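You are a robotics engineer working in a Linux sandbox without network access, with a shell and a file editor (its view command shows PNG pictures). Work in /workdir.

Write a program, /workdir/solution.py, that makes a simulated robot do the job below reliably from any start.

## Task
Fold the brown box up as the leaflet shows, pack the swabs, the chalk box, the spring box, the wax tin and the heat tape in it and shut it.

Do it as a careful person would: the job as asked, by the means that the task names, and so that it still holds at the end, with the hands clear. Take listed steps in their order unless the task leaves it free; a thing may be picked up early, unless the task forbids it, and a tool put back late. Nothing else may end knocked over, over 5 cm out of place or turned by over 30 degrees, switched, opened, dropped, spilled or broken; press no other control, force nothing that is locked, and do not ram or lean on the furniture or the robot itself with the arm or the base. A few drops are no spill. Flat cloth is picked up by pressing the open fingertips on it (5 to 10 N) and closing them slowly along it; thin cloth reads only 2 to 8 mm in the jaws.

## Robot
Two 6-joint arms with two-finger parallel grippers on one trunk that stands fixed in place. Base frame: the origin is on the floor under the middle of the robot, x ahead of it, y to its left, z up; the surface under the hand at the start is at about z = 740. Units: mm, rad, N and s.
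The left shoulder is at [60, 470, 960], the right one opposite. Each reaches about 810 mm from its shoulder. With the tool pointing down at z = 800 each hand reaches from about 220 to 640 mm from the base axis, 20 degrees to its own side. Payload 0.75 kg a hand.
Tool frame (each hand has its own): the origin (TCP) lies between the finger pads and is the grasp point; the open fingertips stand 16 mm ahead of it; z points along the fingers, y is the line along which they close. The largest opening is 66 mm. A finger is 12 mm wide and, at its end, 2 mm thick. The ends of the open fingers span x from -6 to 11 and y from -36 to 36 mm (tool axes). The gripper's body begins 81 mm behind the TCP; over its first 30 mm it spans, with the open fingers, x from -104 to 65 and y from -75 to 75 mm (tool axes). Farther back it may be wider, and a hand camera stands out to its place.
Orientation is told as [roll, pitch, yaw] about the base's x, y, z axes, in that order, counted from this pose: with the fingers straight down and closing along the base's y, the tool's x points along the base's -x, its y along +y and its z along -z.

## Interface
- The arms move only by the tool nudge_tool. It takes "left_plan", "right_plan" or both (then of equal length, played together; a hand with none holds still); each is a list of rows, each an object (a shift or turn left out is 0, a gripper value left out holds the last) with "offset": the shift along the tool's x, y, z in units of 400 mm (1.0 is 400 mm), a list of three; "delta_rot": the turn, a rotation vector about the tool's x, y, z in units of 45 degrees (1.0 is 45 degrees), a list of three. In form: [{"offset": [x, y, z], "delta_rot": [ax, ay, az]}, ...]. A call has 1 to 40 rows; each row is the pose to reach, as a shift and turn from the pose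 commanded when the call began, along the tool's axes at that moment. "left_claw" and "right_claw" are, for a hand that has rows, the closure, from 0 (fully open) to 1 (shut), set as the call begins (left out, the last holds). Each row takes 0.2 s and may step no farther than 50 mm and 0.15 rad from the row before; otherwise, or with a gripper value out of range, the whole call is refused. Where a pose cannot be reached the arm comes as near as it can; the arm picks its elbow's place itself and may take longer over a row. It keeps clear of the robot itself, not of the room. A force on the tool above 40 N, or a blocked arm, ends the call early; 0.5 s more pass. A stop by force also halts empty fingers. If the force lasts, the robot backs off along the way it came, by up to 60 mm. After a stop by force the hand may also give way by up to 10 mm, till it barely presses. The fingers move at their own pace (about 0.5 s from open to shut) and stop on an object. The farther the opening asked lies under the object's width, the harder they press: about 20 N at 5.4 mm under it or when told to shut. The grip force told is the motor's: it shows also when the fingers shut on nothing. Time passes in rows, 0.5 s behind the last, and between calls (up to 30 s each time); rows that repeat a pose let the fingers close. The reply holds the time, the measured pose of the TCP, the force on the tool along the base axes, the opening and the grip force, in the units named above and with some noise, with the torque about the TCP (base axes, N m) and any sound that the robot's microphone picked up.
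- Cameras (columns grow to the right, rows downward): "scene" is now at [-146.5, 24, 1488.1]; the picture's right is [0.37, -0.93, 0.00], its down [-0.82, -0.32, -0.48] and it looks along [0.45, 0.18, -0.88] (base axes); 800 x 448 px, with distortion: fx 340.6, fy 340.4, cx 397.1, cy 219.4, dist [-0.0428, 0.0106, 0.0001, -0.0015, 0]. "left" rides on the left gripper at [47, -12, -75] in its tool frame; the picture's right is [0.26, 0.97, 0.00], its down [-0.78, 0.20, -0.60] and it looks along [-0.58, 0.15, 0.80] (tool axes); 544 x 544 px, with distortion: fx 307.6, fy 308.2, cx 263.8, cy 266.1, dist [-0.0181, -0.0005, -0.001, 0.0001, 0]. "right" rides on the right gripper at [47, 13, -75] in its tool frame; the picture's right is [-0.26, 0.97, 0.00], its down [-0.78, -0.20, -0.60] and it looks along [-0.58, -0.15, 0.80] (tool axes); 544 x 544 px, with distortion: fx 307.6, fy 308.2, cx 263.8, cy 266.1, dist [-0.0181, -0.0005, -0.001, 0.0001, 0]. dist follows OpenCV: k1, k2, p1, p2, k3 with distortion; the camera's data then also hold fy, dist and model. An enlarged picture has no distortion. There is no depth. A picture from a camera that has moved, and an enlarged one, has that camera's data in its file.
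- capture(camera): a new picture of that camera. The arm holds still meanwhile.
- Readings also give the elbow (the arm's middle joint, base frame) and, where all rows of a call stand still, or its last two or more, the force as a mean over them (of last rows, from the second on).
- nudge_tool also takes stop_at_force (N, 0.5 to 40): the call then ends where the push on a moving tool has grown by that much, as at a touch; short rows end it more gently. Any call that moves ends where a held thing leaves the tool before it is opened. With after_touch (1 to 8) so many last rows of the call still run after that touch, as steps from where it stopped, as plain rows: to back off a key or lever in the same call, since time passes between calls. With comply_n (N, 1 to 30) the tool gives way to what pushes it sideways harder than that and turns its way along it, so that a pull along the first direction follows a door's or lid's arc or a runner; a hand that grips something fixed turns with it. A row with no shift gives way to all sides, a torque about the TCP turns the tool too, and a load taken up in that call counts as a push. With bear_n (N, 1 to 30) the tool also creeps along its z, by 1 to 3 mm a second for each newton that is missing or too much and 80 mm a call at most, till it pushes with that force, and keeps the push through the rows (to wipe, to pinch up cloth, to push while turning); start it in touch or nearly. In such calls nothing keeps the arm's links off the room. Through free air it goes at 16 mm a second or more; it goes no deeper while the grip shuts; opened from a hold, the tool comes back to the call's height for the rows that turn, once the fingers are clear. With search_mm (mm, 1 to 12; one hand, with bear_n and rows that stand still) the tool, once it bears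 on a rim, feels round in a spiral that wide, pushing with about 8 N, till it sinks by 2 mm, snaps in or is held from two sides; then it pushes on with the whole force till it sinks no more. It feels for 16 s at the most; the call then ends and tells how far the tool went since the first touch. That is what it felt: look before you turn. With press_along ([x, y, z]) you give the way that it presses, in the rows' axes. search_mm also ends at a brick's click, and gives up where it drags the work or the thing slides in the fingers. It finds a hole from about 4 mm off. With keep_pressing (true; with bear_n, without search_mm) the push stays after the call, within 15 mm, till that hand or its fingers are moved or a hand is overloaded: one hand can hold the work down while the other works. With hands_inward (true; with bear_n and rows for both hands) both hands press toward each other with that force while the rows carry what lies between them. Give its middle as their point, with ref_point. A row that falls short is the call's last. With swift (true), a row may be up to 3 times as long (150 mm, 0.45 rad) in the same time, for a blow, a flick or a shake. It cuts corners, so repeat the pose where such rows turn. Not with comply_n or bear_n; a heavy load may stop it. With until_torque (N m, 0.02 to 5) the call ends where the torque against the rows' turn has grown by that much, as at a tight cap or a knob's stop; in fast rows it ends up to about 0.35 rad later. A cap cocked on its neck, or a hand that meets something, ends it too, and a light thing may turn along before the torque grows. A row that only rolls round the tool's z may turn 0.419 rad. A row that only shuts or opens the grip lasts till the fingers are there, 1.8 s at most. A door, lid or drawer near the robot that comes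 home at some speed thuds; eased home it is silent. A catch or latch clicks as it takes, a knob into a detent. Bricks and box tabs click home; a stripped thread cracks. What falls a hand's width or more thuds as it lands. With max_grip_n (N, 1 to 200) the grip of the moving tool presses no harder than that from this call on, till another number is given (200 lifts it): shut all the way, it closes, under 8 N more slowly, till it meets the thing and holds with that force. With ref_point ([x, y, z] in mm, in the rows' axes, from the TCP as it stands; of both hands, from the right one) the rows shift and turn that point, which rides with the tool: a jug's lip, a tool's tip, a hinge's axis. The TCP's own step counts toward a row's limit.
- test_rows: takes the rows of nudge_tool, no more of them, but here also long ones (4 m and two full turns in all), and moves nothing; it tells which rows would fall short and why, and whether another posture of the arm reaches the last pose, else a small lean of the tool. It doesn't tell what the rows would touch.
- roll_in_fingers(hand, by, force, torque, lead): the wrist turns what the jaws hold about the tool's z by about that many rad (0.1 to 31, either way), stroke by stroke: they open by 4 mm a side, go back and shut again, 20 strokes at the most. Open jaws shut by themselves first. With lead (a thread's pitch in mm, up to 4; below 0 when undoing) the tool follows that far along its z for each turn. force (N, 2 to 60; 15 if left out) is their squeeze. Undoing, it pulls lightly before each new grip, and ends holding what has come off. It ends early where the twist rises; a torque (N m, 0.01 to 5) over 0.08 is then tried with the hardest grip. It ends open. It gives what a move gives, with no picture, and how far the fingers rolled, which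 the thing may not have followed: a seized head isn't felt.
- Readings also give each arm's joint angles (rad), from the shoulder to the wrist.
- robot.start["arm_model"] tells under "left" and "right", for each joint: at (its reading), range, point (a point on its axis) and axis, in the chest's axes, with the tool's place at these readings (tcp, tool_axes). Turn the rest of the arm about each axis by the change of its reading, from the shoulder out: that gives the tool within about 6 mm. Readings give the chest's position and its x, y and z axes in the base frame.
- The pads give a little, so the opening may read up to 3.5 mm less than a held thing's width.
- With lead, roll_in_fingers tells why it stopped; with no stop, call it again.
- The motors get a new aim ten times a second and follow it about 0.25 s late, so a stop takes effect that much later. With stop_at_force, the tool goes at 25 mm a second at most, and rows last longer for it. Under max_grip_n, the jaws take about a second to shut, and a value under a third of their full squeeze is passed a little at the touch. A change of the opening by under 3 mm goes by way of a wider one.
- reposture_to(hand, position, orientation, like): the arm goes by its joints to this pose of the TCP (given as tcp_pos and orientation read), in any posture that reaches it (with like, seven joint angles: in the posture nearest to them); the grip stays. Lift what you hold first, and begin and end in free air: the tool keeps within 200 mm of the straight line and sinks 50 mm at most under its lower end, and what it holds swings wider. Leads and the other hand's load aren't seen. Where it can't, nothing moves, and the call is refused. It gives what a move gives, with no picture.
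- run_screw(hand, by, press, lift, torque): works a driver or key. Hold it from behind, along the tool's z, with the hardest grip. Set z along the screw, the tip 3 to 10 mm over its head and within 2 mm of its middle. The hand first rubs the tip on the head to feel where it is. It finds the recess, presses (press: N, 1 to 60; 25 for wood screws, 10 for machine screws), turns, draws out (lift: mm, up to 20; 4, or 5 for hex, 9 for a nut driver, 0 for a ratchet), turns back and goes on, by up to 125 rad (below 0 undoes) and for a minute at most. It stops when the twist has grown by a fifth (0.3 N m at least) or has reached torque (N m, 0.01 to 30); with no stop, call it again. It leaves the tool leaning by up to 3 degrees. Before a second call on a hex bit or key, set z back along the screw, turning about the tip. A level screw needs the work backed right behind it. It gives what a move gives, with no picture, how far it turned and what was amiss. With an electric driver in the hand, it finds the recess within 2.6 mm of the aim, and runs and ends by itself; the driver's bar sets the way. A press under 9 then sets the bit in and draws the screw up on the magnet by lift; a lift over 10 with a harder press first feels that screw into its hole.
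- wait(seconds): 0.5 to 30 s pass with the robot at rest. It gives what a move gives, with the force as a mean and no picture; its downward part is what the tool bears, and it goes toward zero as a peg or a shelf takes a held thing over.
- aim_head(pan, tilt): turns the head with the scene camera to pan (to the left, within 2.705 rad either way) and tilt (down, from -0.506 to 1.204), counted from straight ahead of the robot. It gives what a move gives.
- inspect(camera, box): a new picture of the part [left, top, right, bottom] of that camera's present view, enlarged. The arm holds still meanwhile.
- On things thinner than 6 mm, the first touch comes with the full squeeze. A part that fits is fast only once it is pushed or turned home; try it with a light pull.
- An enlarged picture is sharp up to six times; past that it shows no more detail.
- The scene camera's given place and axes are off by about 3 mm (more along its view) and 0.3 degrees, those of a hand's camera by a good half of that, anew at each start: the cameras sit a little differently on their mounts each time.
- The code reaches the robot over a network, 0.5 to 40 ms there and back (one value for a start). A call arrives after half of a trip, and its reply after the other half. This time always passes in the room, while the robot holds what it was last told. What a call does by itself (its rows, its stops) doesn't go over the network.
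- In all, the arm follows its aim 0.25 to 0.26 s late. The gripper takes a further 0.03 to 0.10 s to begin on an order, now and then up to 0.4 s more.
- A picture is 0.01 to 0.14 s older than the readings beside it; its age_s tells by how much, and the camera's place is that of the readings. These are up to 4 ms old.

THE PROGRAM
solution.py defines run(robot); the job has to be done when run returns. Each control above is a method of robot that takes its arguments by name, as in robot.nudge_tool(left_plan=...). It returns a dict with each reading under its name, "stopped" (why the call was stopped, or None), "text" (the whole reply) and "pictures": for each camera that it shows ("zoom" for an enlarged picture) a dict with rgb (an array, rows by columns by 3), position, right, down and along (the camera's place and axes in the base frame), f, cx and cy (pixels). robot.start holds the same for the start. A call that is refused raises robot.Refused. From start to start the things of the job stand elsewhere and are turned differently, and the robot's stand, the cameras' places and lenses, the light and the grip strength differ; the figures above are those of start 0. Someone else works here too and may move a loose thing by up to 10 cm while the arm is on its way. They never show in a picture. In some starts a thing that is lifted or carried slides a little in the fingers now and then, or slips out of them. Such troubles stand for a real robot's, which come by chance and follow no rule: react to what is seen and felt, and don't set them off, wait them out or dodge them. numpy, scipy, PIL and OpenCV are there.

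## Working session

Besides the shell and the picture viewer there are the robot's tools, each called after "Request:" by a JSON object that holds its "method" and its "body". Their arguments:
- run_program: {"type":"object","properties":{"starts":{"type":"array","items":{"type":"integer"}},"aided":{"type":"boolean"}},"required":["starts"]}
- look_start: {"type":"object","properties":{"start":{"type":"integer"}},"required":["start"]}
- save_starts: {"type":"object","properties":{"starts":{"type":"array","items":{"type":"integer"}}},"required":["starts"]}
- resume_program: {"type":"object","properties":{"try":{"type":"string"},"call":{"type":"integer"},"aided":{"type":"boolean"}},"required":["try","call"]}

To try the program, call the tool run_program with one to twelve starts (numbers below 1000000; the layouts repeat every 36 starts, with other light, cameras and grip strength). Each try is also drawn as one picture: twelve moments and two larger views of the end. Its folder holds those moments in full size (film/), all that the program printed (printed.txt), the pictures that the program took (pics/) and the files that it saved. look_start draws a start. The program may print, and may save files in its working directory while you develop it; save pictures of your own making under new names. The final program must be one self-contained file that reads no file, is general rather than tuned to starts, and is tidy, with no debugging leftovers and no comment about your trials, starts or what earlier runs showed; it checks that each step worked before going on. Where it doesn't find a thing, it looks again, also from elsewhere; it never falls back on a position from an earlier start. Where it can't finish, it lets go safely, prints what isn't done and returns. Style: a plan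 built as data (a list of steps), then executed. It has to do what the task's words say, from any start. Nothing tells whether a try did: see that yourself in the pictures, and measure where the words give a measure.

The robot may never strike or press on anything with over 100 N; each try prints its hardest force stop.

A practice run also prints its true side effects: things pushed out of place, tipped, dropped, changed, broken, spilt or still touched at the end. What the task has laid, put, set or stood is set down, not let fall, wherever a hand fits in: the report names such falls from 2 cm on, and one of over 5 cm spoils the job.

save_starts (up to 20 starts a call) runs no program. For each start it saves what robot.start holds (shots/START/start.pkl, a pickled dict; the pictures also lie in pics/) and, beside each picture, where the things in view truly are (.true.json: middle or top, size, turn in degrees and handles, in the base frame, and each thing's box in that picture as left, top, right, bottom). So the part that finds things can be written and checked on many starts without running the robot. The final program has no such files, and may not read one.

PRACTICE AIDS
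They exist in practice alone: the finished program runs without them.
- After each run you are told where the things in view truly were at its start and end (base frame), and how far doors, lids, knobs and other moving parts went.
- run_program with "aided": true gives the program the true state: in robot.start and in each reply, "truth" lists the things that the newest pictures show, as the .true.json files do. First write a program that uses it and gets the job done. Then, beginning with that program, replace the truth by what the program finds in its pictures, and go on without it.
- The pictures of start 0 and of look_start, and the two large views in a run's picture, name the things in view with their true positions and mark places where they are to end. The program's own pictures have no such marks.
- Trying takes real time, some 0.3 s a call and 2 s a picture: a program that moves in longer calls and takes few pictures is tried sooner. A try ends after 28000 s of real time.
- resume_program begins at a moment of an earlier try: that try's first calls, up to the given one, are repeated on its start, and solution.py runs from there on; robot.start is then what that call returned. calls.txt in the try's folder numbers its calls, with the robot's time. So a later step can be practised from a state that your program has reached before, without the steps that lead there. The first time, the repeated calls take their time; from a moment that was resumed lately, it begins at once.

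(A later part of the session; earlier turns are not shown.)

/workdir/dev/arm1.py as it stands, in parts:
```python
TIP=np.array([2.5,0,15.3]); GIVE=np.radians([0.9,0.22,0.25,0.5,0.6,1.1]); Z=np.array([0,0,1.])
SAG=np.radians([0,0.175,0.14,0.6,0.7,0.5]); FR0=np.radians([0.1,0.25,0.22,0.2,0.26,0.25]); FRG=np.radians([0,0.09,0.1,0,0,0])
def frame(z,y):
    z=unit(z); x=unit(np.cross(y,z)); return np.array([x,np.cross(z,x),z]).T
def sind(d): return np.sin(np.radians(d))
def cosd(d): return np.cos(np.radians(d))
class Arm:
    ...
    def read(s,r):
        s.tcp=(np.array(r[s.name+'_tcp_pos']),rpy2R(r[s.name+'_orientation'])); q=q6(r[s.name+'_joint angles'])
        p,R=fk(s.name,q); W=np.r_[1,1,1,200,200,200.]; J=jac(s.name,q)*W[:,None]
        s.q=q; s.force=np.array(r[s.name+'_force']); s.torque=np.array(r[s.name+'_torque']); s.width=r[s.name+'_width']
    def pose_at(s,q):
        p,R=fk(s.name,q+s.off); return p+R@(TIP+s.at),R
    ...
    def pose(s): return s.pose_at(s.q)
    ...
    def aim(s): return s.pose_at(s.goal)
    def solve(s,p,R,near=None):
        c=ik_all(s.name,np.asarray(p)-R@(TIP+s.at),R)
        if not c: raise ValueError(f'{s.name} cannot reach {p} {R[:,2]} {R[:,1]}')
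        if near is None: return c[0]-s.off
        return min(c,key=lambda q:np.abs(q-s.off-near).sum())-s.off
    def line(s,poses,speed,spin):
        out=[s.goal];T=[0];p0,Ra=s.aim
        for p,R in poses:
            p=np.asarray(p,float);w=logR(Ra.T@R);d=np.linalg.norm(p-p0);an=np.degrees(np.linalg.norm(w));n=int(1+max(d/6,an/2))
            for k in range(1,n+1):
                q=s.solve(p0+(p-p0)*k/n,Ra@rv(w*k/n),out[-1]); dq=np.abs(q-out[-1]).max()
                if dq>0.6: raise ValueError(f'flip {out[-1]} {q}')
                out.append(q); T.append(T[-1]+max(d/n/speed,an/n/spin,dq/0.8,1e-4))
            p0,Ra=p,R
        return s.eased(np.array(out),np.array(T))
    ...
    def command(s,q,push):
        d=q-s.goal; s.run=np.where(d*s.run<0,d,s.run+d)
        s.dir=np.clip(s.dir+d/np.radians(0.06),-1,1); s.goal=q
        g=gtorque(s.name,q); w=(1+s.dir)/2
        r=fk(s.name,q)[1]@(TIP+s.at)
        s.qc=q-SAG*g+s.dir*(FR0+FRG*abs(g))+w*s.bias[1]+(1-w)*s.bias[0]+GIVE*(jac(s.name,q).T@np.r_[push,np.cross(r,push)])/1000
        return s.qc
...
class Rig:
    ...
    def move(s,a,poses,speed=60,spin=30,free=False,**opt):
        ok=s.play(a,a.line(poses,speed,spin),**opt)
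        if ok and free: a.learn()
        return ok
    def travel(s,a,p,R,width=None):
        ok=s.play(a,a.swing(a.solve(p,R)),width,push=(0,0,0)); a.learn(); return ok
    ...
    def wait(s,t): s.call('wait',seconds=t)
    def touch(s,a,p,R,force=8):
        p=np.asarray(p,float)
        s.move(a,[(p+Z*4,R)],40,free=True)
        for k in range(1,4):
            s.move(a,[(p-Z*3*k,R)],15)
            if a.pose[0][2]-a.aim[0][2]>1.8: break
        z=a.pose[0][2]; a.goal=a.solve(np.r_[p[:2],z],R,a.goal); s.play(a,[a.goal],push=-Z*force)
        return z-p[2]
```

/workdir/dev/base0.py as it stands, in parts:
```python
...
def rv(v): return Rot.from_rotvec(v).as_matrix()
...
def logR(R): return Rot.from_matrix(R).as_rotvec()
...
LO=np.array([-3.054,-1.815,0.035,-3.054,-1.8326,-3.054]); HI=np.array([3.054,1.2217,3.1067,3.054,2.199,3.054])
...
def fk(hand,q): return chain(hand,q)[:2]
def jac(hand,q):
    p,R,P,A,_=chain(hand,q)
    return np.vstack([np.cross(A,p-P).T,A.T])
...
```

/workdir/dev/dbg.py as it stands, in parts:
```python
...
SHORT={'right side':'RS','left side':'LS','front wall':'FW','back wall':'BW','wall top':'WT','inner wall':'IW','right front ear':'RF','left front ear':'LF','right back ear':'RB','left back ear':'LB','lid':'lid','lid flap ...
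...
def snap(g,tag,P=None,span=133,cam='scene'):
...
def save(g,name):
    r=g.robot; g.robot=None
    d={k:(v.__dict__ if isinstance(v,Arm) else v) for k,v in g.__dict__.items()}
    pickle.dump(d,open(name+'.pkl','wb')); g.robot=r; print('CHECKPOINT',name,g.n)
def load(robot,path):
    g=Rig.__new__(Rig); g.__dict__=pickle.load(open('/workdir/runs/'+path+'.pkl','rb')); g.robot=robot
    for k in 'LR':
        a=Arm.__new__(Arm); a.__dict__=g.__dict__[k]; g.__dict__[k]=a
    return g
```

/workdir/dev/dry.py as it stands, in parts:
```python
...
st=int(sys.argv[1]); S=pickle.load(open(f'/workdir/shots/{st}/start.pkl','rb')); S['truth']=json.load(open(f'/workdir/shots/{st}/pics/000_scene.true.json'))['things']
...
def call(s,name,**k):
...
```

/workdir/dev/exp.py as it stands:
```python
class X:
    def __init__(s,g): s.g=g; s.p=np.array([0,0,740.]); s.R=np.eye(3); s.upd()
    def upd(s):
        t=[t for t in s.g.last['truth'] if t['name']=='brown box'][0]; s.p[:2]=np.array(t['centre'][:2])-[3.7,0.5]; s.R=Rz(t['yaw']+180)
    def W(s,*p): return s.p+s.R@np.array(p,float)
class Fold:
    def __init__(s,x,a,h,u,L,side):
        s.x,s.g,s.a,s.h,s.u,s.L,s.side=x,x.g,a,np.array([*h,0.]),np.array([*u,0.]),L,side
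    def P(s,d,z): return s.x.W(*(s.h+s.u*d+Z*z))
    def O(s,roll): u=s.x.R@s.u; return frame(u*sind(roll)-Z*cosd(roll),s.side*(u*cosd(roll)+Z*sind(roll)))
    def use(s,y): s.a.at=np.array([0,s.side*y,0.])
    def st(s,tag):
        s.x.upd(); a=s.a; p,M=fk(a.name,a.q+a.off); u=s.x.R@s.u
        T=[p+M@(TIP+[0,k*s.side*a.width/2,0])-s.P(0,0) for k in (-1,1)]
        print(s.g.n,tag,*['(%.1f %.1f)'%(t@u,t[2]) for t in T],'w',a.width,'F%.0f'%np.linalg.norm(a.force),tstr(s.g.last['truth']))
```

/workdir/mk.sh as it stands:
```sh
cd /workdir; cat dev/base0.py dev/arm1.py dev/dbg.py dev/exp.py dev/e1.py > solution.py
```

Request:
{"method": "run_program", "body": {"starts": [23], "aided": true}}

```text
start 23: the program ran to its end; ended at 30 s after 24 calls; force stops 0; side effects: none; picture: runs/036_start23/film.png
truly, at the start (base frame, mm): brown box middle [437.0, -215.0, 741.0], turned -172.0 degrees; swabs middle [480.0, 182.0, 750.0], turned 115.0 degrees; brown box inside top [438.0, -217.0, 743.0], turned -172.0 degrees; chalk box middle [384.0, 276.0, 749.0], turned -116.0 degrees; spring box middle [562.0, 44.0, 750.0], turned -142.0 degrees; wax tin middle [440.0, 73.0, 750.0], turned 112.0 degrees; heat tape middle [288.0, 33.0, 749.0], turned 78.0 degrees; brown box right front ear middle [290.0, -113.0, 741.0], turned to -0.0 degrees (shut 90.0, open 0.0); brown box front wall middle [420.0, -96.0, 741.0], turned to -0.0 degrees (shut 90.0, open 0.0); brown box wall top middle [416.0, -69.0, 741.0], turned to -0.0 degrees (shut 90.0, open 0.0); brown box right side middle [308.0, -234.0, 741.0], turned to 0.0 degrees (shut 90.0, open 0.0); brown box inner wall middle [412.0, -42.0, 741.0], turned to 0.0 degrees (shut 90.0, open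 0.0); brown box left front ear middle [549.0, -75.0, 741.0], turned to -0.0 degrees (shut 90.0, open 0.0); brown box right back ear middle [326.0, -353.0, 741.0], turned to 0.0 degrees (shut 90.0, open 0.0); brown box back wall middle [455.0, -335.0, 741.0], turned to -0.0 degrees (shut 90.0, open 0.0); brown box left side middle [567.0, -196.0, 741.0], turned to 0.0 degrees (shut 90.0, open 0.0)
truly, at the end (base frame, mm): brown box middle [433.0, -216.0, 741.0], turned -171.0 degrees; swabs middle [480.0, 182.0, 750.0], turned 115.0 degrees; brown box inside top [433.0, -218.0, 743.0], turned -171.0 degrees; chalk box middle [384.0, 276.0, 749.0], turned -116.0 degrees; spring box middle [562.0, 44.0, 750.0], turned -142.0 degrees; wax tin middle [440.0, 73.0, 750.0], turned 112.0 degrees; heat tape middle [288.0, 33.0, 749.0], turned 78.0 degrees; brown box right back ear middle [322.0, -354.0, 744.0], turned to 0.1 degrees (shut 90.0, open 0.0); brown box right side middle [304.0, -235.0, 744.0], turned to 6.4 degrees (shut 90.0, open 0.0); brown box back wall middle [451.0, -335.0, 742.0], turned to 0.1 degrees (shut 90.0, open 0.0); brown box right lid wing middle [350.0, -471.0, 742.0], turned to 0.0 degrees (shut 90.0, open 0.0); brown box lid middle [469.0, -450.0, 742.0], turned to -0.1 degrees (shut 90.0, open 0.0); brown box right front ear middle [286.0, -114.0, 744.0], turned to -0.0 degrees (shut 90.0, open 0.0); brown box front wall middle [415.0, -96.0, 742.0], turned to 0.0 degrees (shut 90.0, open 0.0); brown box left back ear middle [580.0, -315.0, 742.0], turned to 0.1 degrees (shut 90.0, open 0.0); brown box wall top middle [411.0, -69.0, 742.0], turned to -0.0 degrees (shut 90.0, open 0.0)
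truly, parts that move: brown box right front ear turns from 90 (shut) to 0 (open) degrees: -0 at the start, -0 to -0 on the way, -0 at the end; brown box front wall turns from 90 (shut) to 0 (open) degrees: -0 at the start, -0 to -0 on the way, 0 at the end; brown box wall top turns from 90 (shut) to 0 (open) degrees: -0 at the start, -0 to -0 on the way, -0 at the end; brown box right side turns from 90 (shut) to 0 (open) degrees: 0 at the start, 0 to 23.8 on the way, 6.4 at the end; brown box inner wall turns from 90 (shut) to 0 (open) degrees: 0 at the start, 0 to 0 on the way, 0 at the end; brown box left front ear turns from 90 (shut) to 0 (open) degrees: -0 at the start, -0 to -0 on the way, -0 at the end; brown box right back ear turns from 90 (shut) to 0 (open) degrees: 0 at the start, 0 to 0.1 on the way, 0.1 at the end; brown box back wall turns from 90 (shut) to 0 (open) degrees: -0 at the start, -0 to 0.2 on the way, 0.1 at the end
8 land (-12.2 3.5) (53.2 0.4) w 65.5 F19 B437,-215,741,8 t0 
9 close (-9.7 3.3) (47.1 0.6) w 56.9 F18 B434,-216,741,9 t0 
10 17.3 close B434,-216,741,9 t0 
11 roll5 (-8.1 3.1) (46.7 8.2) w 55.0 F17 B434,-216,741,9 t0 RS=9.6 
12 19.4 r5 B434,-216,741,9 t0 RS=9.6 
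13 roll11 (-7.1 3.1) (44.9 13.6) w 53.0 F21 B434,-216,741,9 t0 RS=16.5 
14 20.9 r11 B434,-216,741,9 t0 RS=16.5 
15 roll14 (-6.7 3.1) (44.3 15.9) w 52.6 F21 B434,-216,741,9 t0 RS=19.5 
16 22.2 r14 B434,-216,741,9 t0 RS=19.5 
17 roll16 (-7.4 3.5) (43.0 18.3) w 52.6 F17 B434,-216,741,9 t0 RS=22.1 
18 23.6 r16 B434,-216,741,9 t0 RS=22.1 
19 roll18 (-6.5 3.5) (42.9 19.6) w 51.9 F17 B434,-216,741,9 t0 RS=23.8 
20 24.9 r18 B434,-216,741,9 t0 RS=23.8 
21 roll21 (-6.7 3.6) (38.8 21.4) w 48.8 F15 B433,-216,741,9 t0 RS=6.4 
22 26.2 r21 B433,-216,741,9 t0 RS=6.4 
24 rel (-14.4 48.7) (51.1 47.9) w 65.5 F10 B433,-216,741,9 t0 RS=6.4 
CHECKPOINT a 24
```

View /workdir/runs/036_start23/snaps0.jpg

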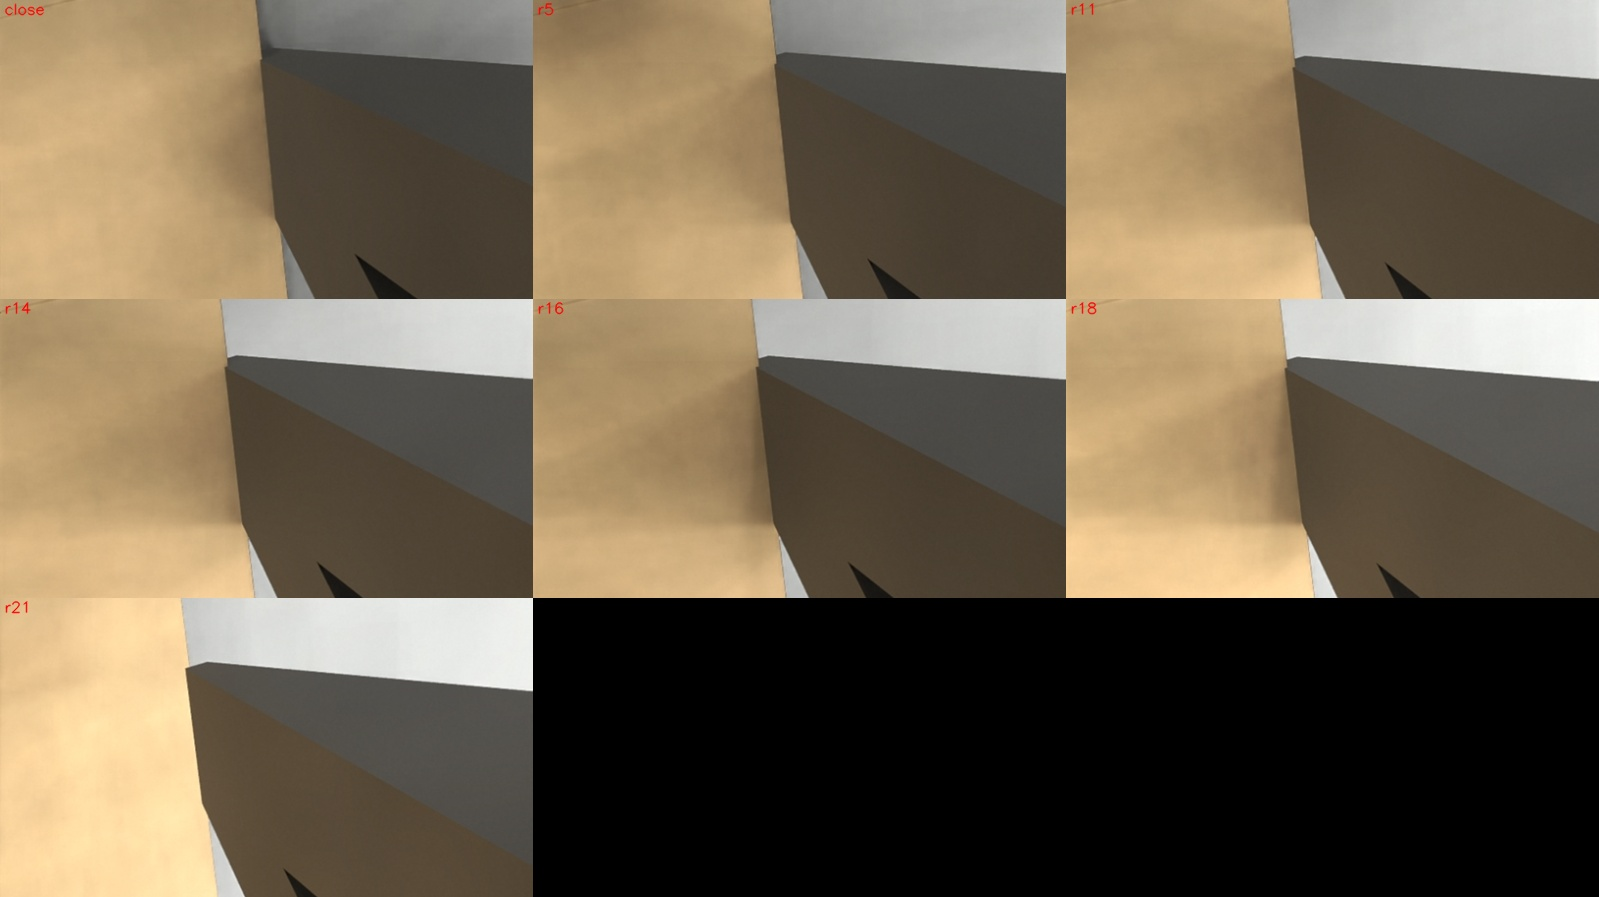

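```bash
cd /workdir; cat > /tmp/cmp.py <<'E'
import sys; sys.path.insert(0,'dev')
from base0 import *
A=pickle.load(open('runs/035_start23/a.pkl','rb'));B=pickle.load(open('runs/036_start23/a.pkl','rb'))
for a,b in zip(A['log'],B['log']):
    if a[0]<7: continue
    out=[]
    for l in (a,b):
        q,goal,qc,d,F,w,T,run=l[2][1]
        out.append((jac('right',q).T@np.r_[F,np.array(T)*1000]/1000,np.degrees(q-qc),F,T,d))
    print(a[0],'tau',out[0][0],out[1][0],'dq',out[1][1]-out[0][1],'dir',out[1][4])
    print('    F',out[0][2],out[1][2],'T',out[0][3],out[1][3])
print(B['last']['text'])
E
python3 /tmp/cmp.py
```

```text
7 tau [-0.1  -3.9  -0.7   0.1   1.04  0.06] [ 0.43 -3.47  0.24  0.14  1.43 -0.02] dq [ 0.14 -0.07  0.09  0.19  0.   -0.07] dir [ 1.    1.    0.72 -1.   -1.    1.  ]
    F [-1.8 -1.3 17. ] [-4.3 -1.1 16.9] T [-0.31  0.81 -0.05] [-0.32  0.79  0.03]
8 tau [-0.03 -6.13 -4.21  0.11 -0.62  0.  ] [ 0.31 -5.61 -3.06  0.01 -0.2  -0.07] dq [-0.21 -0.03  0.02  0.93 -0.02 -1.15] dir [ 1.    1.    0.72 -1.   -1.    1.  ]
    F [ 3.3  1.8 18.9] [ 0.6  1.3 18.6] T [0.07 0.52 0.02] [-0.16  0.26  0.07]
9 tau [ 0.39 -6.41 -3.88 -0.16 -0.74 -0.11] [-0.07 -6.46 -4.33 -0.24 -1.2  -0.07] dq [ 0.02 -0.03 -0.1  -0.16 -0.13 -0.06] dir [ 1.    1.    0.72 -1.   -1.    1.  ]
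    F [ 1.   1.8 19.5] [ 2.3  1.  18.1] T [-0.26 -0.29  0.08] [-0.11 -0.58  0.04]
11 tau [-0.09 -4.9  -0.08 -0.3   0.94 -0.09] [ 0.28 -4.77 -0.65  0.1   0.48  0.1 ] dq [ 0.11 -0.03  0.    0.47 -0.21  0.52] dir [-1.  1. -1.  1.  1. -1.]
    F [-5.7 -4.1 18.4] [-5.3 -1.7 16.5] T [ 0.   -0.73  0.08] [ 0.09 -0.86 -0.13]
13 tau [-0.09 -4.82 -0.31 -0.32  1.03 -0.09] [ 0.04 -5.46 -0.08 -0.02  1.27  0.06] dq [ 0.33  0.18 -0.24 -0.05  0.3   1.06] dir [-1.  1. -1.  1.  1. -1.]
    F [-4.8 -3.6 17.3] [-6.7 -3.6 19.8] T [-0.04 -0.73  0.09] [ 0.11 -0.9  -0.09]
15 tau [ 0.06 -4.71  0.55 -0.04  1.68  0.03] [ 0.07 -4.95  0.54 -0.08  1.57  0.03] dq [ 0.36 -0.11  0.35  0.22 -0.51  0.61] dir [-1.  1. -1.  1.  1. -1.]
    F [-7.  -3.8 18.2] [-7.5 -4.1 18.7] T [ 0.06 -0.65 -0.05] [ 0.1  -0.9  -0.06]
17 tau [ 0.03 -3.87  0.3  -0.23  1.3  -0.07] [ 0.36 -4.03  0.52  0.16  1.35  0.09] dq [ 0.34  0.17 -0.27  0.02  0.3   0.58] dir [-1.  1. -1.  1.  1. -1.]
    F [-5.2 -3.3 14.5] [-6.9 -2.4 15. ] T [-0.01 -0.62  0.07] [ 0.12 -0.81 -0.12]
19 tau [-0.01 -3.99  0.39 -0.3   1.43 -0.06] [ 0.15 -3.86  0.92 -0.02  1.6   0.07] dq [ 0.21  0.05 -0.09  0.27  0.07  0.44] dir [-1.  1. -1.  1.  1. -1.]
    F [-5.4 -3.6 15. ] [-7.2 -3.5 15.1] T [-0.05 -0.66  0.08] [ 0.06 -0.78 -0.09]
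21 tau [ 0.06 -4.51  0.52 -0.08  1.95  0.03] [ 0.26 -3.56  0.61 -0.07  1.57 -0.05] dq [ 0.13  0.16 -0.13  0.47  0.07 -0.52] dir [-1.  1. -1.  1.  1. -1.]
    F [-6.1 -3.4 17.3] [-5.7 -2.7 13.7] T [-0.05 -0.52 -0.01] [ 0.02 -0.55  0.05]
23 tau [ 0.03 -4.16  0.68 -0.24  1.96 -0.03] [-0.16  1.97  0.84 -0.17 -0.62  0.02] dq [-0.09  2.27 -0.11  0.16 -0.03 -0.63] dir [-1.   -1.   -0.88 -0.01  1.    0.88]
    F [-6.  -3.7 15.9] [-0.4 -0.6 -6.8] T [-0.06 -0.59  0.06] [ 0.1  -0.28 -0.06]
25 tau [ 0.3  -3.95  1.34 -0.12  2.47 -0.04] [-0.18  0.4  -2.59 -0.   -1.37  0.02] dq [-0.15  1.75 -0.45  0.03  0.07 -0.58] dir [ 1. -1.  1. -1. -1.  1.]
    F [-7.6 -3.7 16. ] [ 7.7  4.  -4.7] T [-0.02 -0.54  0.07] [-0.14  0.3  -0.01]
time_s: 29.6
left_tcp_pos: [323.8, 141.1, 997.6]
left_orientation: [0.013, 0.01, -0.003]
left_force: [-0.2, 0.3, -0.3]
left_torque: [0.03, -0.06, 0.0]
left_width: 65.9
left_gripper_force: 0.0
left_joint angles: [0.894, 0.234, 0.0, 1.473, 0.002, 1.45, 0.89]
left_elbow: [140.0, 371.2, 1238.0]
right_tcp_pos: [319.6, -312.9, 803.9]
right_orientation: [-0.026, -0.038, 1.655]
right_force: [7.7, 4.0, -4.7]
right_torque: [-0.14, 0.3, -0.01]
right_width: 65.5
right_gripper_force: 0.0
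right_joint angles: [0.529, 0.19, 0.0, 2.307, 0.04, 0.606, -1.159]
right_elbow: [160.0, -411.9, 1243.2]
right joints allow a turn about the tool's z of: [4.189, -1.92]
chest position: [0.2, -0.0, 960.1]
chest axes: [[1.0, 0.0, 0.0], [0.0, 1.0, 0.0], [0.0, 0.0, 1.0]]
head pan, tilt: [-0.499, 0.899]
```

```bash
cd /workdir; cat > dev/e1.py <<'E'
def peel(f,pin,grip):
    g,a,L=f.g,f.a,f.L; u=f.x.R@f.u
    f.use(0); g.move(a,[(f.P(L+3-33,25),f.O(-2.6))],width=66,free=True)
    g.touch(a,f.P(L+3-33,1.5),f.O(-2.6),pin); f.st('land')
    p=a.aim[0]; g.move(a,[(p-u*3,f.O(-2.6))],width=50,push=-Z*pin-u*6,max_grip_n=grip); f.st('close')
    f.use(-a.width/2-1); p=a.aim[0]; w=a.width
    for r in (10,22,40):
        g.move(a,[(p-u*r*.4,f.O(r))],spin=20); f.st('roll%d'%r)
        if a.width<50.5: break
    else: g.wait(2); f.st('held')
    g.move(a,[(p-u*r*.4+Z*5,f.O(r))],push=(0,0,0),width=66,max_grip_n=200); f.use(0); g.move(a,[(f.P(L+5-33,60),f.O(0))]); f.st('rel')
def run(robot):
    g=Rig(robot); L,R=g.L,g.R
    R.off=np.radians([0.48,0.36,-0.54,-2.34,1.69,-1.74])
    g.call('aim_head',pan=-0.5,tilt=0.9); g.cam=g.call('capture',camera='scene')['pictures']['scene']; g.wait(.5)
    x=X(g)
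    for f,pin,grip in zip((Fold(x,R,(-103,-250),(-1,0),39,1),Fold(x,R,(103,-250),(1,0),39,-1),Fold(x,R,(-106.5,0),(-1,0),48,1),Fold(x,R,(106.5,0),(1,0),48,-1)),(18,18,18,18),(200,15,15,200)):
        f.use(0); g.travel(R,f.P(f.L-30,60),f.O(0)); peel(f,pin,grip)
    save(g,'a')
E
sh mk.sh; python3 dev/dry.py 23
```

```text
dry ok
```

Request:
{"method": "run_program", "body": {"starts": [23], "aided": true}}

```text
start 23: the program crashed; ended at 57 s after 34 calls; force stops 0; side effects: none; picture: runs/037_start23/film.png
truly, at the start (base frame, mm): brown box middle [437.0, -215.0, 741.0], turned -172.0 degrees; swabs middle [480.0, 182.0, 750.0], turned 115.0 degrees; brown box inside top [438.0, -217.0, 743.0], turned -172.0 degrees; chalk box middle [384.0, 276.0, 749.0], turned -116.0 degrees; spring box middle [562.0, 44.0, 750.0], turned -142.0 degrees; wax tin middle [440.0, 73.0, 750.0], turned 112.0 degrees; heat tape middle [288.0, 33.0, 749.0], turned 78.0 degrees; brown box right front ear middle [290.0, -113.0, 741.0], turned to -0.0 degrees (shut 90.0, open 0.0); brown box front wall middle [420.0, -96.0, 741.0], turned to -0.0 degrees (shut 90.0, open 0.0); brown box wall top middle [416.0, -69.0, 741.0], turned to -0.0 degrees (shut 90.0, open 0.0); brown box right side middle [308.0, -234.0, 741.0], turned to 0.0 degrees (shut 90.0, open 0.0); brown box inner wall middle [412.0, -42.0, 741.0], turned to 0.0 degrees (shut 90.0, open 0.0); brown box left front ear middle [549.0, -75.0, 741.0], turned to -0.0 degrees (shut 90.0, open 0.0); brown box right back ear middle [326.0, -353.0, 741.0], turned to 0.0 degrees (shut 90.0, open 0.0); brown box back wall middle [455.0, -335.0, 741.0], turned to -0.0 degrees (shut 90.0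, open 0.0); brown box left side middle [567.0, -196.0, 741.0], turned to 0.0 degrees (shut 90.0, open 0.0)
truly, at the end (base frame, mm): brown box middle [467.0, -206.0, 741.0], turned -174.0 degrees; swabs middle [480.0, 182.0, 750.0], turned 115.0 degrees; brown box inside top [467.0, -208.0, 743.0], turned -174.0 degrees; chalk box middle [384.0, 276.0, 749.0], turned -116.0 degrees; spring box middle [562.0, 44.0, 750.0], turned -142.0 degrees; wax tin middle [440.0, 73.0, 750.0], turned 112.0 degrees; heat tape middle [288.0, 33.0, 749.0], turned 78.0 degrees; brown box left side middle [597.0, -193.0, 742.0], turned to 0.2 degrees (shut 90.0, open 0.0); brown box left front ear middle [585.0, -72.0, 742.0], turned to 0.3 degrees (shut 90.0, open 0.0); brown box left back ear middle [609.0, -313.0, 742.0], turned to 0.4 degrees (shut 90.0, open 0.0); brown box front wall middle [455.0, -86.0, 742.0], turned to 0.2 degrees (shut 90.0, open 0.0); box leaflet middle [793.0, -173.0, 873.0], turned -89.0 degrees; brown box back wall middle [479.0, -326.0, 741.0], turned to -0.0 degrees (shut 90.0, open 0.0); brown box wall top middle [453.0, -59.0, 742.0], turned to -0.0 degrees (shut 90.0, open 0.0); brown box inner wall middle [450.0, -32.0, 742.0], turned to 0.0 degrees (shut 90.0, open 0.0); brown box left lid wing middle [611.0, -433.0, 742.0], turned to 1.0 degrees (shut 90.0, open 0.0)
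truly, parts that move: brown box right front ear turns from 90 (shut) to 0 (open) degrees: -0 at the start, -0 to 0.3 on the way, 0.2 at the end; brown box front wall turns from 90 (shut) to 0 (open) degrees: -0 at the start, -0 to 0.4 on the way, 0.2 at the end; brown box wall top turns from 90 (shut) to 0 (open) degrees: -0 at the start, -0 to -0 on the way, -0 at the end; brown box right side turns from 90 (shut) to 0 (open) degrees: 0 at the start, 0 to 15.8 on the way, 2.2 at the end; brown box inner wall turns from 90 (shut) to 0 (open) degrees: 0 at the start, 0 to 0 on the way, 0 at the end; brown box left front ear turns from 90 (shut) to 0 (open) degrees: -0 at the start, -0 to 0.3 on the way, 0.3 at the end; brown box right back ear turns from 90 (shut) to 0 (open) degrees: 0 at the start, 0 to 0.5 on the way, 0.5 at the end; brown box back wall turns from 90 (shut) to 0 (open) degrees: -0 at the start, -0.1 to 0.1 on the way, -0 at the end
8 land (-24.1 3.3) (41.8 0.1) w 65.9 F22 B438,-215,742,8 t0 
9 close (-17.4 3.1) (37.2 0.6) w 54.6 F20 B443,-215,742,8 t0 
10 roll10 (-17.9 2.8) (34.8 11.5) w 53.4 F19 B447,-214,742,8 t0 RW=17.4 
11 roll22 (-18.7 3.2) (29.7 21.9) w 51.9 F22 B451,-214,742,8 t0 RW=33.7 
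12 roll40 (-16.5 3.1) (20.8 33.2) w 48.0 F22 B456,-213,742,9 t0 RW=12.8 
14 rel (-17.5 61.3) (48.4 60.8) w 65.9 F11 B462,-211,742,9 t0 RW=12.8 
19 land (-23.3 2.2) (42.1 -0.6) w 65.5 F24 B462,-211,742,9 t0 RW=12.8 
20 close (-12.2 2.6) (39.3 0.0) w 51.5 F22 B456,-210,742,8 t0 RW=12.8 
21 roll10 (-10.4 2.0) (38.5 9.6) w 49.5 F18 B452,-210,742,7 t0 RW=12.8 
23 rel (-15.2 62.7) (50.3 63.6) w 65.5 F17 B449,-209,742,7 t0 RW=12.8 
28 land (-14.6 3.4) (50.8 0.5) w 65.5 F22 B449,-209,741,7 t0 RW=12.8 
29 close (-13.1 3.9) (46.1 1.2) w 59.3 F22 B452,-208,741,7 t0 RW=12.8 
30 roll10 (-13.2 3.9) (43.7 13.6) w 57.7 F22 B456,-208,741,6 t0 RS=15.8 RW=12.8 
31 roll22 (-9.9 3.8) (34.9 22.0) w 48.4 F19 B459,-207,741,6 t0 RS=2.0 RW=12.8 
33 rel (-6.5 63.3) (59.4 63.0) w 65.9 F11 B467,-206,741,6 t0 RS=2.2 RW=12.8 
Traceback (most recent call last):
  File "solution.py", line 236, in run
    f.use(0); g.travel(R,f.P(f.L-30,60),f.O(0)); peel(f,pin,grip)
                                                 ~~~~^^^^^^^^^^^^
  File "solution.py", line 221, in peel
    f.use(0); g.move(a,[(f.P(L+3-33,25),f.O(-2.6))],width=66,free=True)
              ~~~~~~^^^^^^^^^^^^^^^^^^^^^^^^^^^^^^^^^^^^^^^^^^^^^^^^^^^
  File "solution.py", line 155, in move
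    ok=s.play(a,a.line(poses,speed,spin),**opt)
                ~~~~~~^^^^^^^^^^^^^^^^^^
  File "solution.py", line 95, in line
    q=s.solve(p0+(p-p0)*k/n,Ra@rv(w*k/n),out[-1]); dq=np.abs(q-out[-1]).max()
  File "solution.py", line 87, in solve
    if not c: raise ValueError(f'{s.name} cannot reach {p} {R[:,2]} {R[:,1]}')
              ^^^^^^^^^^^^^^^^^^^^^^^^^^^^^^^^^^^^^^^^^^^^^^^^^^^^^^^^^^^^^^^^
ValueError: right cannot reach [ 587.12 -193.49  776.67] [-0.03 -0.   -1.  ] [-0.99 -0.1   0.03]
```

```bash
cd /workdir; python3 - <<'E'
s=open('dev/arm1.py').read()
s=s.replace("""        p,R=fk(s.name,q); W=np.r_[1,1,1,200,200,200.]; J=jac(s.name,q)*W[:,None]
""","""        p,R=fk(s.name,q); W=np.r_[8,8,8,1500,1500,1500.]; s.res=np.r_[s.tcp[0]-p,logR(s.tcp[1]@R.T)]
        q=q+np.linalg.lstsq(np.vstack([jac(s.name,q)*W[:,None],np.eye(6)*1500]),np.r_[s.res*W,np.zeros(6)],rcond=None)[0]
""")
s=s.replace("s.qc=q-SAG*g+s.dir*(FR0+FRG*abs(g))+w*s.bias[1]+(1-w)*s.bias[0]+","k=np.clip(1-(np.linalg.norm(push)-8)/8,0,1); w=(1+k*s.dir)/2\n        s.qc=q-SAG*g+k*s.dir*(FR0+FRG*abs(g))+w*s.bias[1]+(1-w)*s.bias[0]+")
open('dev/arm1.py','w').write(s)
s=open('dev/exp.py').read()
s=s.replace("'F%.0f'%np.linalg.norm(a.force)","'F%.0f/%.0f'%(np.linalg.norm(a.force),a.force[2])")
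s=s.replace("-[3.7,0.5]","-s.dx").replace("def __init__(s,g): s.g=g;","def __init__(s,g,dx=(3.7,.5)): s.g=g; s.dx=np.array(dx);")
open('dev/exp.py','w').write(s)
E
cat > dev/e1.py <<'E'
def peel(f,pin,grip):
    g,a,L=f.g,f.a,f.L; u=f.x.R@f.u
    f.use(0); g.move(a,[(f.P(L+3-33,25),f.O(-2))],width=66,free=True); print(a.res*[1,1,1,1e3,1e3,1e3])
    g.touch(a,f.P(L+3-33,1.8),f.O(-2),pin); f.st('land')
    p=a.aim[0]; g.move(a,[(p-u*3,f.O(-2))],width=45,push=-Z*pin-u*4,max_grip_n=grip); f.st('close')
    f.use(-a.width/2-1); p=a.aim[0]; w=a.width
    for r in (10,22,40):
        g.move(a,[(p-u*r*.1,f.O(r))],spin=20); f.st('roll%d'%r)
        if a.width<46.5: break
    else: g.wait(2); f.st('held')
    g.move(a,[(p+Z*5,f.O(r))],push=(0,0,0),width=66,max_grip_n=200); f.use(0); g.move(a,[(f.P(L+5-33,60),f.O(0))]); f.st('rel')
def run(robot):
    g=Rig(robot); L,R=g.L,g.R
    R.off=np.radians([0.48,0.36,-0.54,-2.34,1.69,-1.74])
    g.call('aim_head',pan=-0.5,tilt=0.9); g.cam=g.call('capture',camera='scene')['pictures']['scene']; g.wait(.5)
    x=X(g)
    for f,pin,grip in zip((Fold(x,R,(103,-250),(1,0),39,-1),Fold(x,R,(-103,-250),(-1,0),39,1),Fold(x,R,(106.5,0),(1,0),48,-1),Fold(x,R,(-106.5,0),(-1,0),48,1)),(27,27,27,27),(15,15,15,15)):
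        f.use(0); g.travel(R,f.P(f.L-30,60),f.O(0)); peel(f,pin,grip)
    save(g,'a')
E
sh mk.sh; python3 dev/dry.py 23
```

```text
dry ok
```

Request:
{"method": "run_program", "body": {"starts": [23], "aided": true}}

```text
start 23: the program ran to its end; ended at 69 s after 43 calls; force stops 1, the hardest at 40 N; side effects: none; picture: runs/038_start23/film.png
truly, at the start (base frame, mm): brown box middle [437.0, -215.0, 741.0], turned -172.0 degrees; swabs middle [480.0, 182.0, 750.0], turned 115.0 degrees; brown box inside top [438.0, -217.0, 743.0], turned -172.0 degrees; chalk box middle [384.0, 276.0, 749.0], turned -116.0 degrees; spring box middle [562.0, 44.0, 750.0], turned -142.0 degrees; wax tin middle [440.0, 73.0, 750.0], turned 112.0 degrees; heat tape middle [288.0, 33.0, 749.0], turned 78.0 degrees; brown box right front ear middle [290.0, -113.0, 741.0], turned to -0.0 degrees (shut 90.0, open 0.0); brown box front wall middle [420.0, -96.0, 741.0], turned to -0.0 degrees (shut 90.0, open 0.0); brown box wall top middle [416.0, -69.0, 741.0], turned to -0.0 degrees (shut 90.0, open 0.0); brown box right side middle [308.0, -234.0, 741.0], turned to 0.0 degrees (shut 90.0, open 0.0); brown box inner wall middle [412.0, -42.0, 741.0], turned to 0.0 degrees (shut 90.0, open 0.0); brown box left front ear middle [549.0, -75.0, 741.0], turned to -0.0 degrees (shut 90.0, open 0.0); brown box right back ear middle [326.0, -353.0, 741.0], turned to 0.0 degrees (shut 90.0, open 0.0); brown box back wall middle [455.0, -335.0, 741.0], turned to -0.0 degrees (shut 90.0, open 0.0); brown box left side middle [567.0, -196.0, 741.0], turned to 0.0 degrees (shut 90.0, open 0.0)
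truly, at the end (base frame, mm): brown box middle [423.0, -217.0, 741.0], turned -171.0 degrees; swabs middle [480.0, 182.0, 750.0], turned 115.0 degrees; brown box inside top [423.0, -219.0, 743.0], turned -171.0 degrees; chalk box middle [384.0, 276.0, 749.0], turned -116.0 degrees; spring box middle [562.0, 44.0, 750.0], turned -142.0 degrees; wax tin middle [440.0, 73.0, 750.0], turned 112.0 degrees; heat tape middle [288.0, 33.0, 749.0], turned 78.0 degrees; brown box right side middle [294.0, -237.0, 744.0], turned to 6.3 degrees (shut 90.0, open 0.0); brown box right front ear middle [275.0, -116.0, 744.0], turned to 0.2 degrees (shut 90.0, open 0.0); brown box right back ear middle [312.0, -356.0, 744.0], turned to 0.2 degrees (shut 90.0, open 0.0); brown box front wall middle [404.0, -98.0, 742.0], turned to 0.5 degrees (shut 90.0, open 0.0); brown box back wall middle [441.0, -336.0, 742.0], turned to 0.1 degrees (shut 90.0, open 0.0); brown box wall top middle [400.0, -71.0, 742.0], turned to -0.0 degrees (shut 90.0, open 0.0); brown box inner wall middle [396.0, -44.0, 742.0], turned to -0.0 degrees (shut 90.0, open 0.0); brown box right lid wing middle [340.0, -472.0, 745.0], turned to 12.1 degrees (shut 90.0, open 0.0); brown box left side middle [551.0, -197.0, 746.0], turned to 9.7 degrees (shut 90.0, open 0.0)
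truly, parts that move: brown box right front ear turns from 90 (shut) to 0 (open) degrees: -0 at the start, -0 to 0.2 on the way, 0.2 at the end; brown box front wall turns from 90 (shut) to 0 (open) degrees: -0 at the start, -0 to 0.5 on the way, 0.5 at the end; brown box wall top turns from 90 (shut) to 0 (open) degrees: -0 at the start, -0 to -0 on the way, -0 at the end; brown box right side turns from 90 (shut) to 0 (open) degrees: 0 at the start, 0 to 15.9 on the way, 6.3 at the end; brown box inner wall turns from 90 (shut) to 0 (open) degrees: 0 at the start, 0 to 0 on the way, -0 at the end; brown box left front ear turns from 90 (shut) to 0 (open) degrees: -0 at the start, -0 to 0.1 on the way, 0 at the end; brown box right back ear turns from 90 (shut) to 0 (open) degrees: 0 at the start, 0 to 0.2 on the way, 0.2 at the end; brown box back wall turns from 90 (shut) to 0 (open) degrees: -0 at the start, -0.3 to 0.1 on the way, 0.1 at the end
[-0.07  0.47  0.04  1.16  1.03 -0.35]
8 land (-22.5 2.2) (42.6 0.0) w 65.1 F23/21 B437,-215,742,8 t0 
9 close (-25.6 2.3) (38.0 -0.1) w 63.6 F28/20 B432,-216,742,9 t0 
10 roll10 (-26.0 2.5) (35.9 13.1) w 62.8 F27/21 B432,-216,742,9 t0 LW=19.5 
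11 roll22 (-21.3 3.2) (20.9 19.5) w 45.2 F22/22 B430,-216,742,9 t0 LW=13.0 
!! 12 stopped in row 2 (right hand): the force on the tool passed its limit at 40 N (the readings are from after the stop); the commanded pose is now the measured one []
13 rel (-13.9 63.3) (47.7 63.9) w 61.6 F15/0 B425,-216,742,9 t0 LW=13.0 
[-0.85  0.06 -0.28  0.24  1.73 -0.25]
18 land (-25.0 2.9) (40.8 0.1) w 65.9 F14/14 B425,-216,742,9 t0 LW=13.0 
19 close (-24.6 2.8) (39.3 0.3) w 64.0 F22/21 B425,-217,742,9 t0 LW=13.0 
20 roll10 (-24.7 2.8) (37.2 13.2) w 62.8 F23/21 B425,-217,742,9 t0 RW=19.8 LW=13.0 
21 roll22 (-23.6 3.1) (17.8 19.4) w 44.5 F15/13 B424,-217,742,8 t0 RW=12.0 LW=13.0 
23 rel (-13.6 61.5) (52.3 61.2) w 65.9 F10/-3 B429,-215,742,9 t0 RW=12.1 LW=13.0 
[-0.18 -0.03  0.47 -0.35 -0.52 -1.22]
28 land (-15.4 3.0) (49.7 0.9) w 65.1 F20/20 B430,-215,741,9 t0 LW=13.0 
29 close (-15.8 2.8) (47.8 0.7) w 63.6 F32/22 B429,-215,741,9 t0 LW=13.0 
30 roll10 (-15.3 3.5) (46.6 14.4) w 62.8 F28/21 B428,-216,741,9 t0 LS=16.3 LW=13.0 
31 roll22 (-11.4 4.0) (28.9 19.7) w 43.3 F25/23 B426,-216,741,9 t0 LS=9.7 LW=13.0 
33 rel (-4.1 61.5) (61.7 62.3) w 65.9 F20/2 B420,-218,741,9 t0 LS=9.7 LW=13.0 
[-0.04 -0.31  0.38  0.06 -0.61 -0.83]
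38 land (-14.8 3.7) (51.1 1.0) w 65.9 F24/23 B421,-218,741,9 t0 RW=12.1 LS=9.7 
39 close (-15.0 3.6) (46.6 1.1) w 61.6 F25/22 B420,-218,741,9 t0 RW=12.1 LS=9.7 
40 roll10 (-15.3 3.6) (44.6 13.8) w 60.8 F28/26 B420,-218,741,9 t0 RS=15.9 RW=12.1 LS=9.7 
41 roll22 (-14.8 3.9) (26.7 20.0) w 44.5 F17/16 B418,-218,741,9 t0 RS=6.2 LS=9.7 RW=12.1 
43 rel (-8.1 60.5) (57.4 60.2) w 65.5 F10/-4 B423,-217,741,9 t0 RS=6.3 RW=12.1 LS=9.7 
CHECKPOINT a 43
```

```bash
cd /workdir; python3 - <<'E'
s=open('dev/arm1.py').read()
s=s.replace("k=np.clip(1-(np.linalg.norm(push)-8)/8,0,1); w=(1+k*s.dir)/2","k=1")
s=s.replace("s.goal=q\n        g=gtorque","s.goal=q\n        if max(np.linalg.norm(push),np.linalg.norm(s.push))>14: s.dir*=0\n        g=gtorque")
open('dev/arm1.py','w').write(s)
E
cat > dev/e1.py <<'E'
def peel(f,pin=27,grip=15):
    g,a,L=f.g,f.a,f.L; u=f.x.R@f.u
    f.use(0); g.move(a,[(f.P(L+3-33,25),f.O(-2))],width=66,free=True)
    g.touch(a,f.P(L+3-33,1.8),f.O(-2),pin); f.st('land')
    p=a.aim[0]; g.move(a,[(p-u*3,f.O(-2))],width=50,push=-Z*pin-u*4,max_grip_n=grip); f.st('close')
    f.use(-a.width/2-1); p=a.aim[0]
    g.move(a,[(p,f.O(18))],spin=20); f.st('roll'); g.wait(1)
    g.move(a,[(p,f.O(-1.5))],width=66,spin=20); f.st('back')
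    g.move(a,[(p-u,f.O(-1.5))],width=45); f.st('close')
    g.move(a,[(p-u*6,f.O(44))],spin=25); f.st('roll'); g.wait(2); f.st('held')
    g.move(a,[(p+Z*8,f.O(40))],push=(0,0,0),width=66,max_grip_n=200); f.use(0); g.move(a,[(f.P(L-25,20),f.O(0))]); f.st('rel')
def fork(f,th):
    g,a,L=f.g,f.a,f.L; u=f.x.R@f.u
    e=L*cosd(th); h=L*sind(th); d=e-h*.27+4; w=d+10
    f.use(w/2); g.move(a,[(f.P(d+3,12),f.O(15).T.T@np.eye(3) if 0 else f.O(-15)),(f.P(d,3),f.O(-15))],width=w+1); f.st('fork')
    f.use(0); p=a.aim[0]; g.move(a,[(p,f.O(-15))],width=0); f.st('close')
    g.move(a,[(f.P(8,L-h+3),f.O(-10))],speed=30); f.st('rise')
    g.move(a,[(f.P(1,6),f.O(-5))],speed=30,push=-Z*10); f.st('deep')
    f.use(0); p=a.pose[0]; r=p[2]-741.5; p[2]=741.5; a.at=np.array([0,0,r])
    for k in (20,48): g.move(a,[(p+Z*2,f.O(k))],push=-Z*2); f.st('roll')
    snap(g,'fork',f.P(0,20)); g.wait(3); f.st('held')
    f.use(0); g.move(a,[(f.P(-3,12),f.O(35)),(f.P(0,20),f.O(0)),(f.P(0,60),f.O(0))],width=40,push=(0,0,0)); f.st('rel')
def ang(g,n): return [t['now'] for t in g.last['truth'] if SHORT.get(t['name'][10:])==n][0]
def run(robot):
    g=Rig(robot); L,R=g.L,g.R
    R.off=np.radians([0.48,0.36,-0.54,-2.34,1.69,-1.74])
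    g.call('aim_head',pan=-0.5,tilt=0.9); g.cam=g.call('capture',camera='scene')['pictures']['scene']; g.wait(.5)
    x=X(g); O=frame(-Z,x.R[:,0]*-1)
    g.travel(R,x.W(0,0,30),O); g.touch(R,x.W(0,0,3),O,6); g.move(R,[((400,-185,743),frame(-Z,(-1,0,0)))]); g.move(R,[((400,-185,790),frame(-Z,(-1,0,0)))],push=(0,0,0)); x.upd()
    save(g,'a')
    for n,f in (('LW',Fold(x,R,(103,-250),(1,0),39,-1)),('RW',Fold(x,R,(-103,-250),(-1,0),39,1)),('LS',Fold(x,R,(106.5,0),(1,0),48,-1)),('RS',Fold(x,R,(-106.5,0),(-1,0),48,1))):
        f.use(0); g.travel(R,f.P(f.L-30,70),f.O(0)); peel(f); save(g,'p'+n)
        if ang(g,n)>18: fork(f,ang(g,n))
        g.move(R,[(f.P(0,70),f.O(0))])
    save(g,'b')
E
sed -i 's/f.O(15).T.T@np.eye(3) if 0 else //' dev/e1.py
sed -i "s/==n\]\[0\]/==n][0] if any(SHORT.get(t['name'][10:])==n for t in g.last['truth']) and g.last['time_s'] else 30/" dev/e1.py
sh mk.sh; python3 dev/dry.py 23
```

```text
Traceback (most recent call last):
  File "/workdir/dev/dry.py", line 19, in <module>
    with contextlib.redirect_stdout(io.StringIO()): G['run'](Rb)
                                                    ~~~~~~~~^^^^
  File "solution.py", line 253, in run
    f.use(0); g.travel(R,f.P(f.L-30,70),f.O(0)); peel(f); save(g,'p'+n)
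                                                 ~~~~^^^
  File "solution.py", line 231, in peel
    g.move(a,[(p-u*6,f.O(44))],spin=25); f.st('roll'); g.wait(2); f.st('held')
    ~~~~~~^^^^^^^^^^^^^^^^^^^^^^^^^^^^^
  File "solution.py", line 158, in move
    ok=s.play(a,a.line(poses,speed,spin),**opt)
                ~~~~~~^^^^^^^^^^^^^^^^^^
  File "solution.py", line 97, in line
    if dq>0.6: raise ValueError(f'flip {out[-1]} {q}')
               ^^^^^^^^^^^^^^^^^^^^^^^^^^^^^^^^^^^^^^^
ValueError: flip [ 0.01  0.59  1.93  0.83  0.06 -2.43] [ 0.01  0.59  1.96 -1.61 -0.1   0.01]
```

```bash
cd /workdir; python3 - <<'E'
s=open('dev/arm1.py').read()
s=s.replace("""    def line(s,""","""    def step(s,p,R,last):
        W=np.r_[1,1,1,60,60,60.]; D=np.diag([.3,.3,.3,100,.1,.1]); q=last
        for _ in range(4):
            t,M=s.pose_at(q); J=jac(s.name,q+s.off); J[:3]+=np.cross(J[3:].T,M@(TIP+s.at)).T; J*=W[:,None]
            D[3,3]=150*np.exp(-(q[4]/.3)**2)+.1
            q=q+np.linalg.solve(J.T@J+D,J.T@(np.r_[p-t,logR(R@M.T)]*W)-D@(q-last))
        if np.linalg.norm(s.pose_at(q)[0]-p)>1 or (q<LO).any() or (q>HI).any() or q[2]<.3: raise ValueError(f'{s.name} cannot reach {p} {R[:,2]} {R[:,1]} {q}')
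        return q
    def line(s,""")
s=s.replace("q=s.solve(p0+(p-p0)*k/n,Ra@rv(w*k/n),out[-1])","q=s.step(p0+(p-p0)*k/n,Ra@rv(w*k/n),out[-1])")
s=s.replace("                if dq>0.6: raise ValueError(f'flip {out[-1]} {q}')\n","")
s=s.replace("a.goal=a.solve(np.r_[p[:2],z],R,a.goal)","a.goal=a.step(np.r_[p[:2],z],R,a.goal)")
open('dev/arm1.py','w').write(s)
E
sh mk.sh; python3 dev/dry.py 23
```

```text
Traceback (most recent call last):
  File "/workdir/dev/dry.py", line 19, in <module>
    with contextlib.redirect_stdout(io.StringIO()): G['run'](Rb)
                                                    ~~~~~~~~^^^^
  File "solution.py", line 261, in run
    if ang(g,n)>18: fork(f,ang(g,n))
                    ~~~~^^^^^^^^^^^^
  File "solution.py", line 243, in fork
    f.use(w/2); g.move(a,[(f.P(d+3,12),f.O(-15)),(f.P(d,3),f.O(-15))],width=w+1); f.st('fork')
                ~~~~~~^^^^^^^^^^^^^^^^^^^^^^^^^^^^^^^^^^^^^^^^^^^^^^^^^^^^^^^^^^
  File "solution.py", line 165, in move
    ok=s.play(a,a.line(poses,speed,spin),**opt)
                ~~~~~~^^^^^^^^^^^^^^^^^^
  File "solution.py", line 104, in line
    q=s.step(p0+(p-p0)*k/n,Ra@rv(w*k/n),out[-1]); dq=np.abs(q-out[-1]).max()
  File "solution.py", line 97, in step
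    if np.linalg.norm(s.pose_at(q)[0]-p)>1 or (q<LO).any() or (q>HI).any() or q[2]<.3: raise ValueError(f'{s.name} cannot reach {p} {R[:,2]} {R[:,1]} {q}')
                                                                                       ^^^^^^^^^^^^^^^^^^^^^^^^^^^^^^^^^^^^^^^^^^^^^^^^^^^^^^^^^^^^^^^^^^^^
ValueError: right cannot reach [ 582.47 -194.54  755.  ] [-0.16 -0.02 -0.99] [-0.98 -0.14  0.16] [ 0.47  1.23  0.44  0.1   1.59 -1.2 ]
```

```bash
cd /workdir; python3 - <<'E'
s=open('dev/dry.py').read()
s=s.replace("HULL=","""if len(sys.argv)>2:
    for t in S['truth']:
        if t['name']=='brown box': t['centre'][:2]=map(float,sys.argv[2:4]); t['yaw']=float(sys.argv[4])-180
HULL=""")
open('dev/dry.py','w').write(s)
E
python3 dev/dry.py 23 400 -185 0
```

```text
dry okDRY plate 54 right
DRY plate 55 right
DRY plate 106 right
DRY plate 107 right
```

```bash
cd /workdir; sed -i 's/(400,-185,/(412,-215,/g' dev/e1.py; sh mk.sh; python3 dev/dry.py 23 416 -215 0
```

```text
dry ok
```

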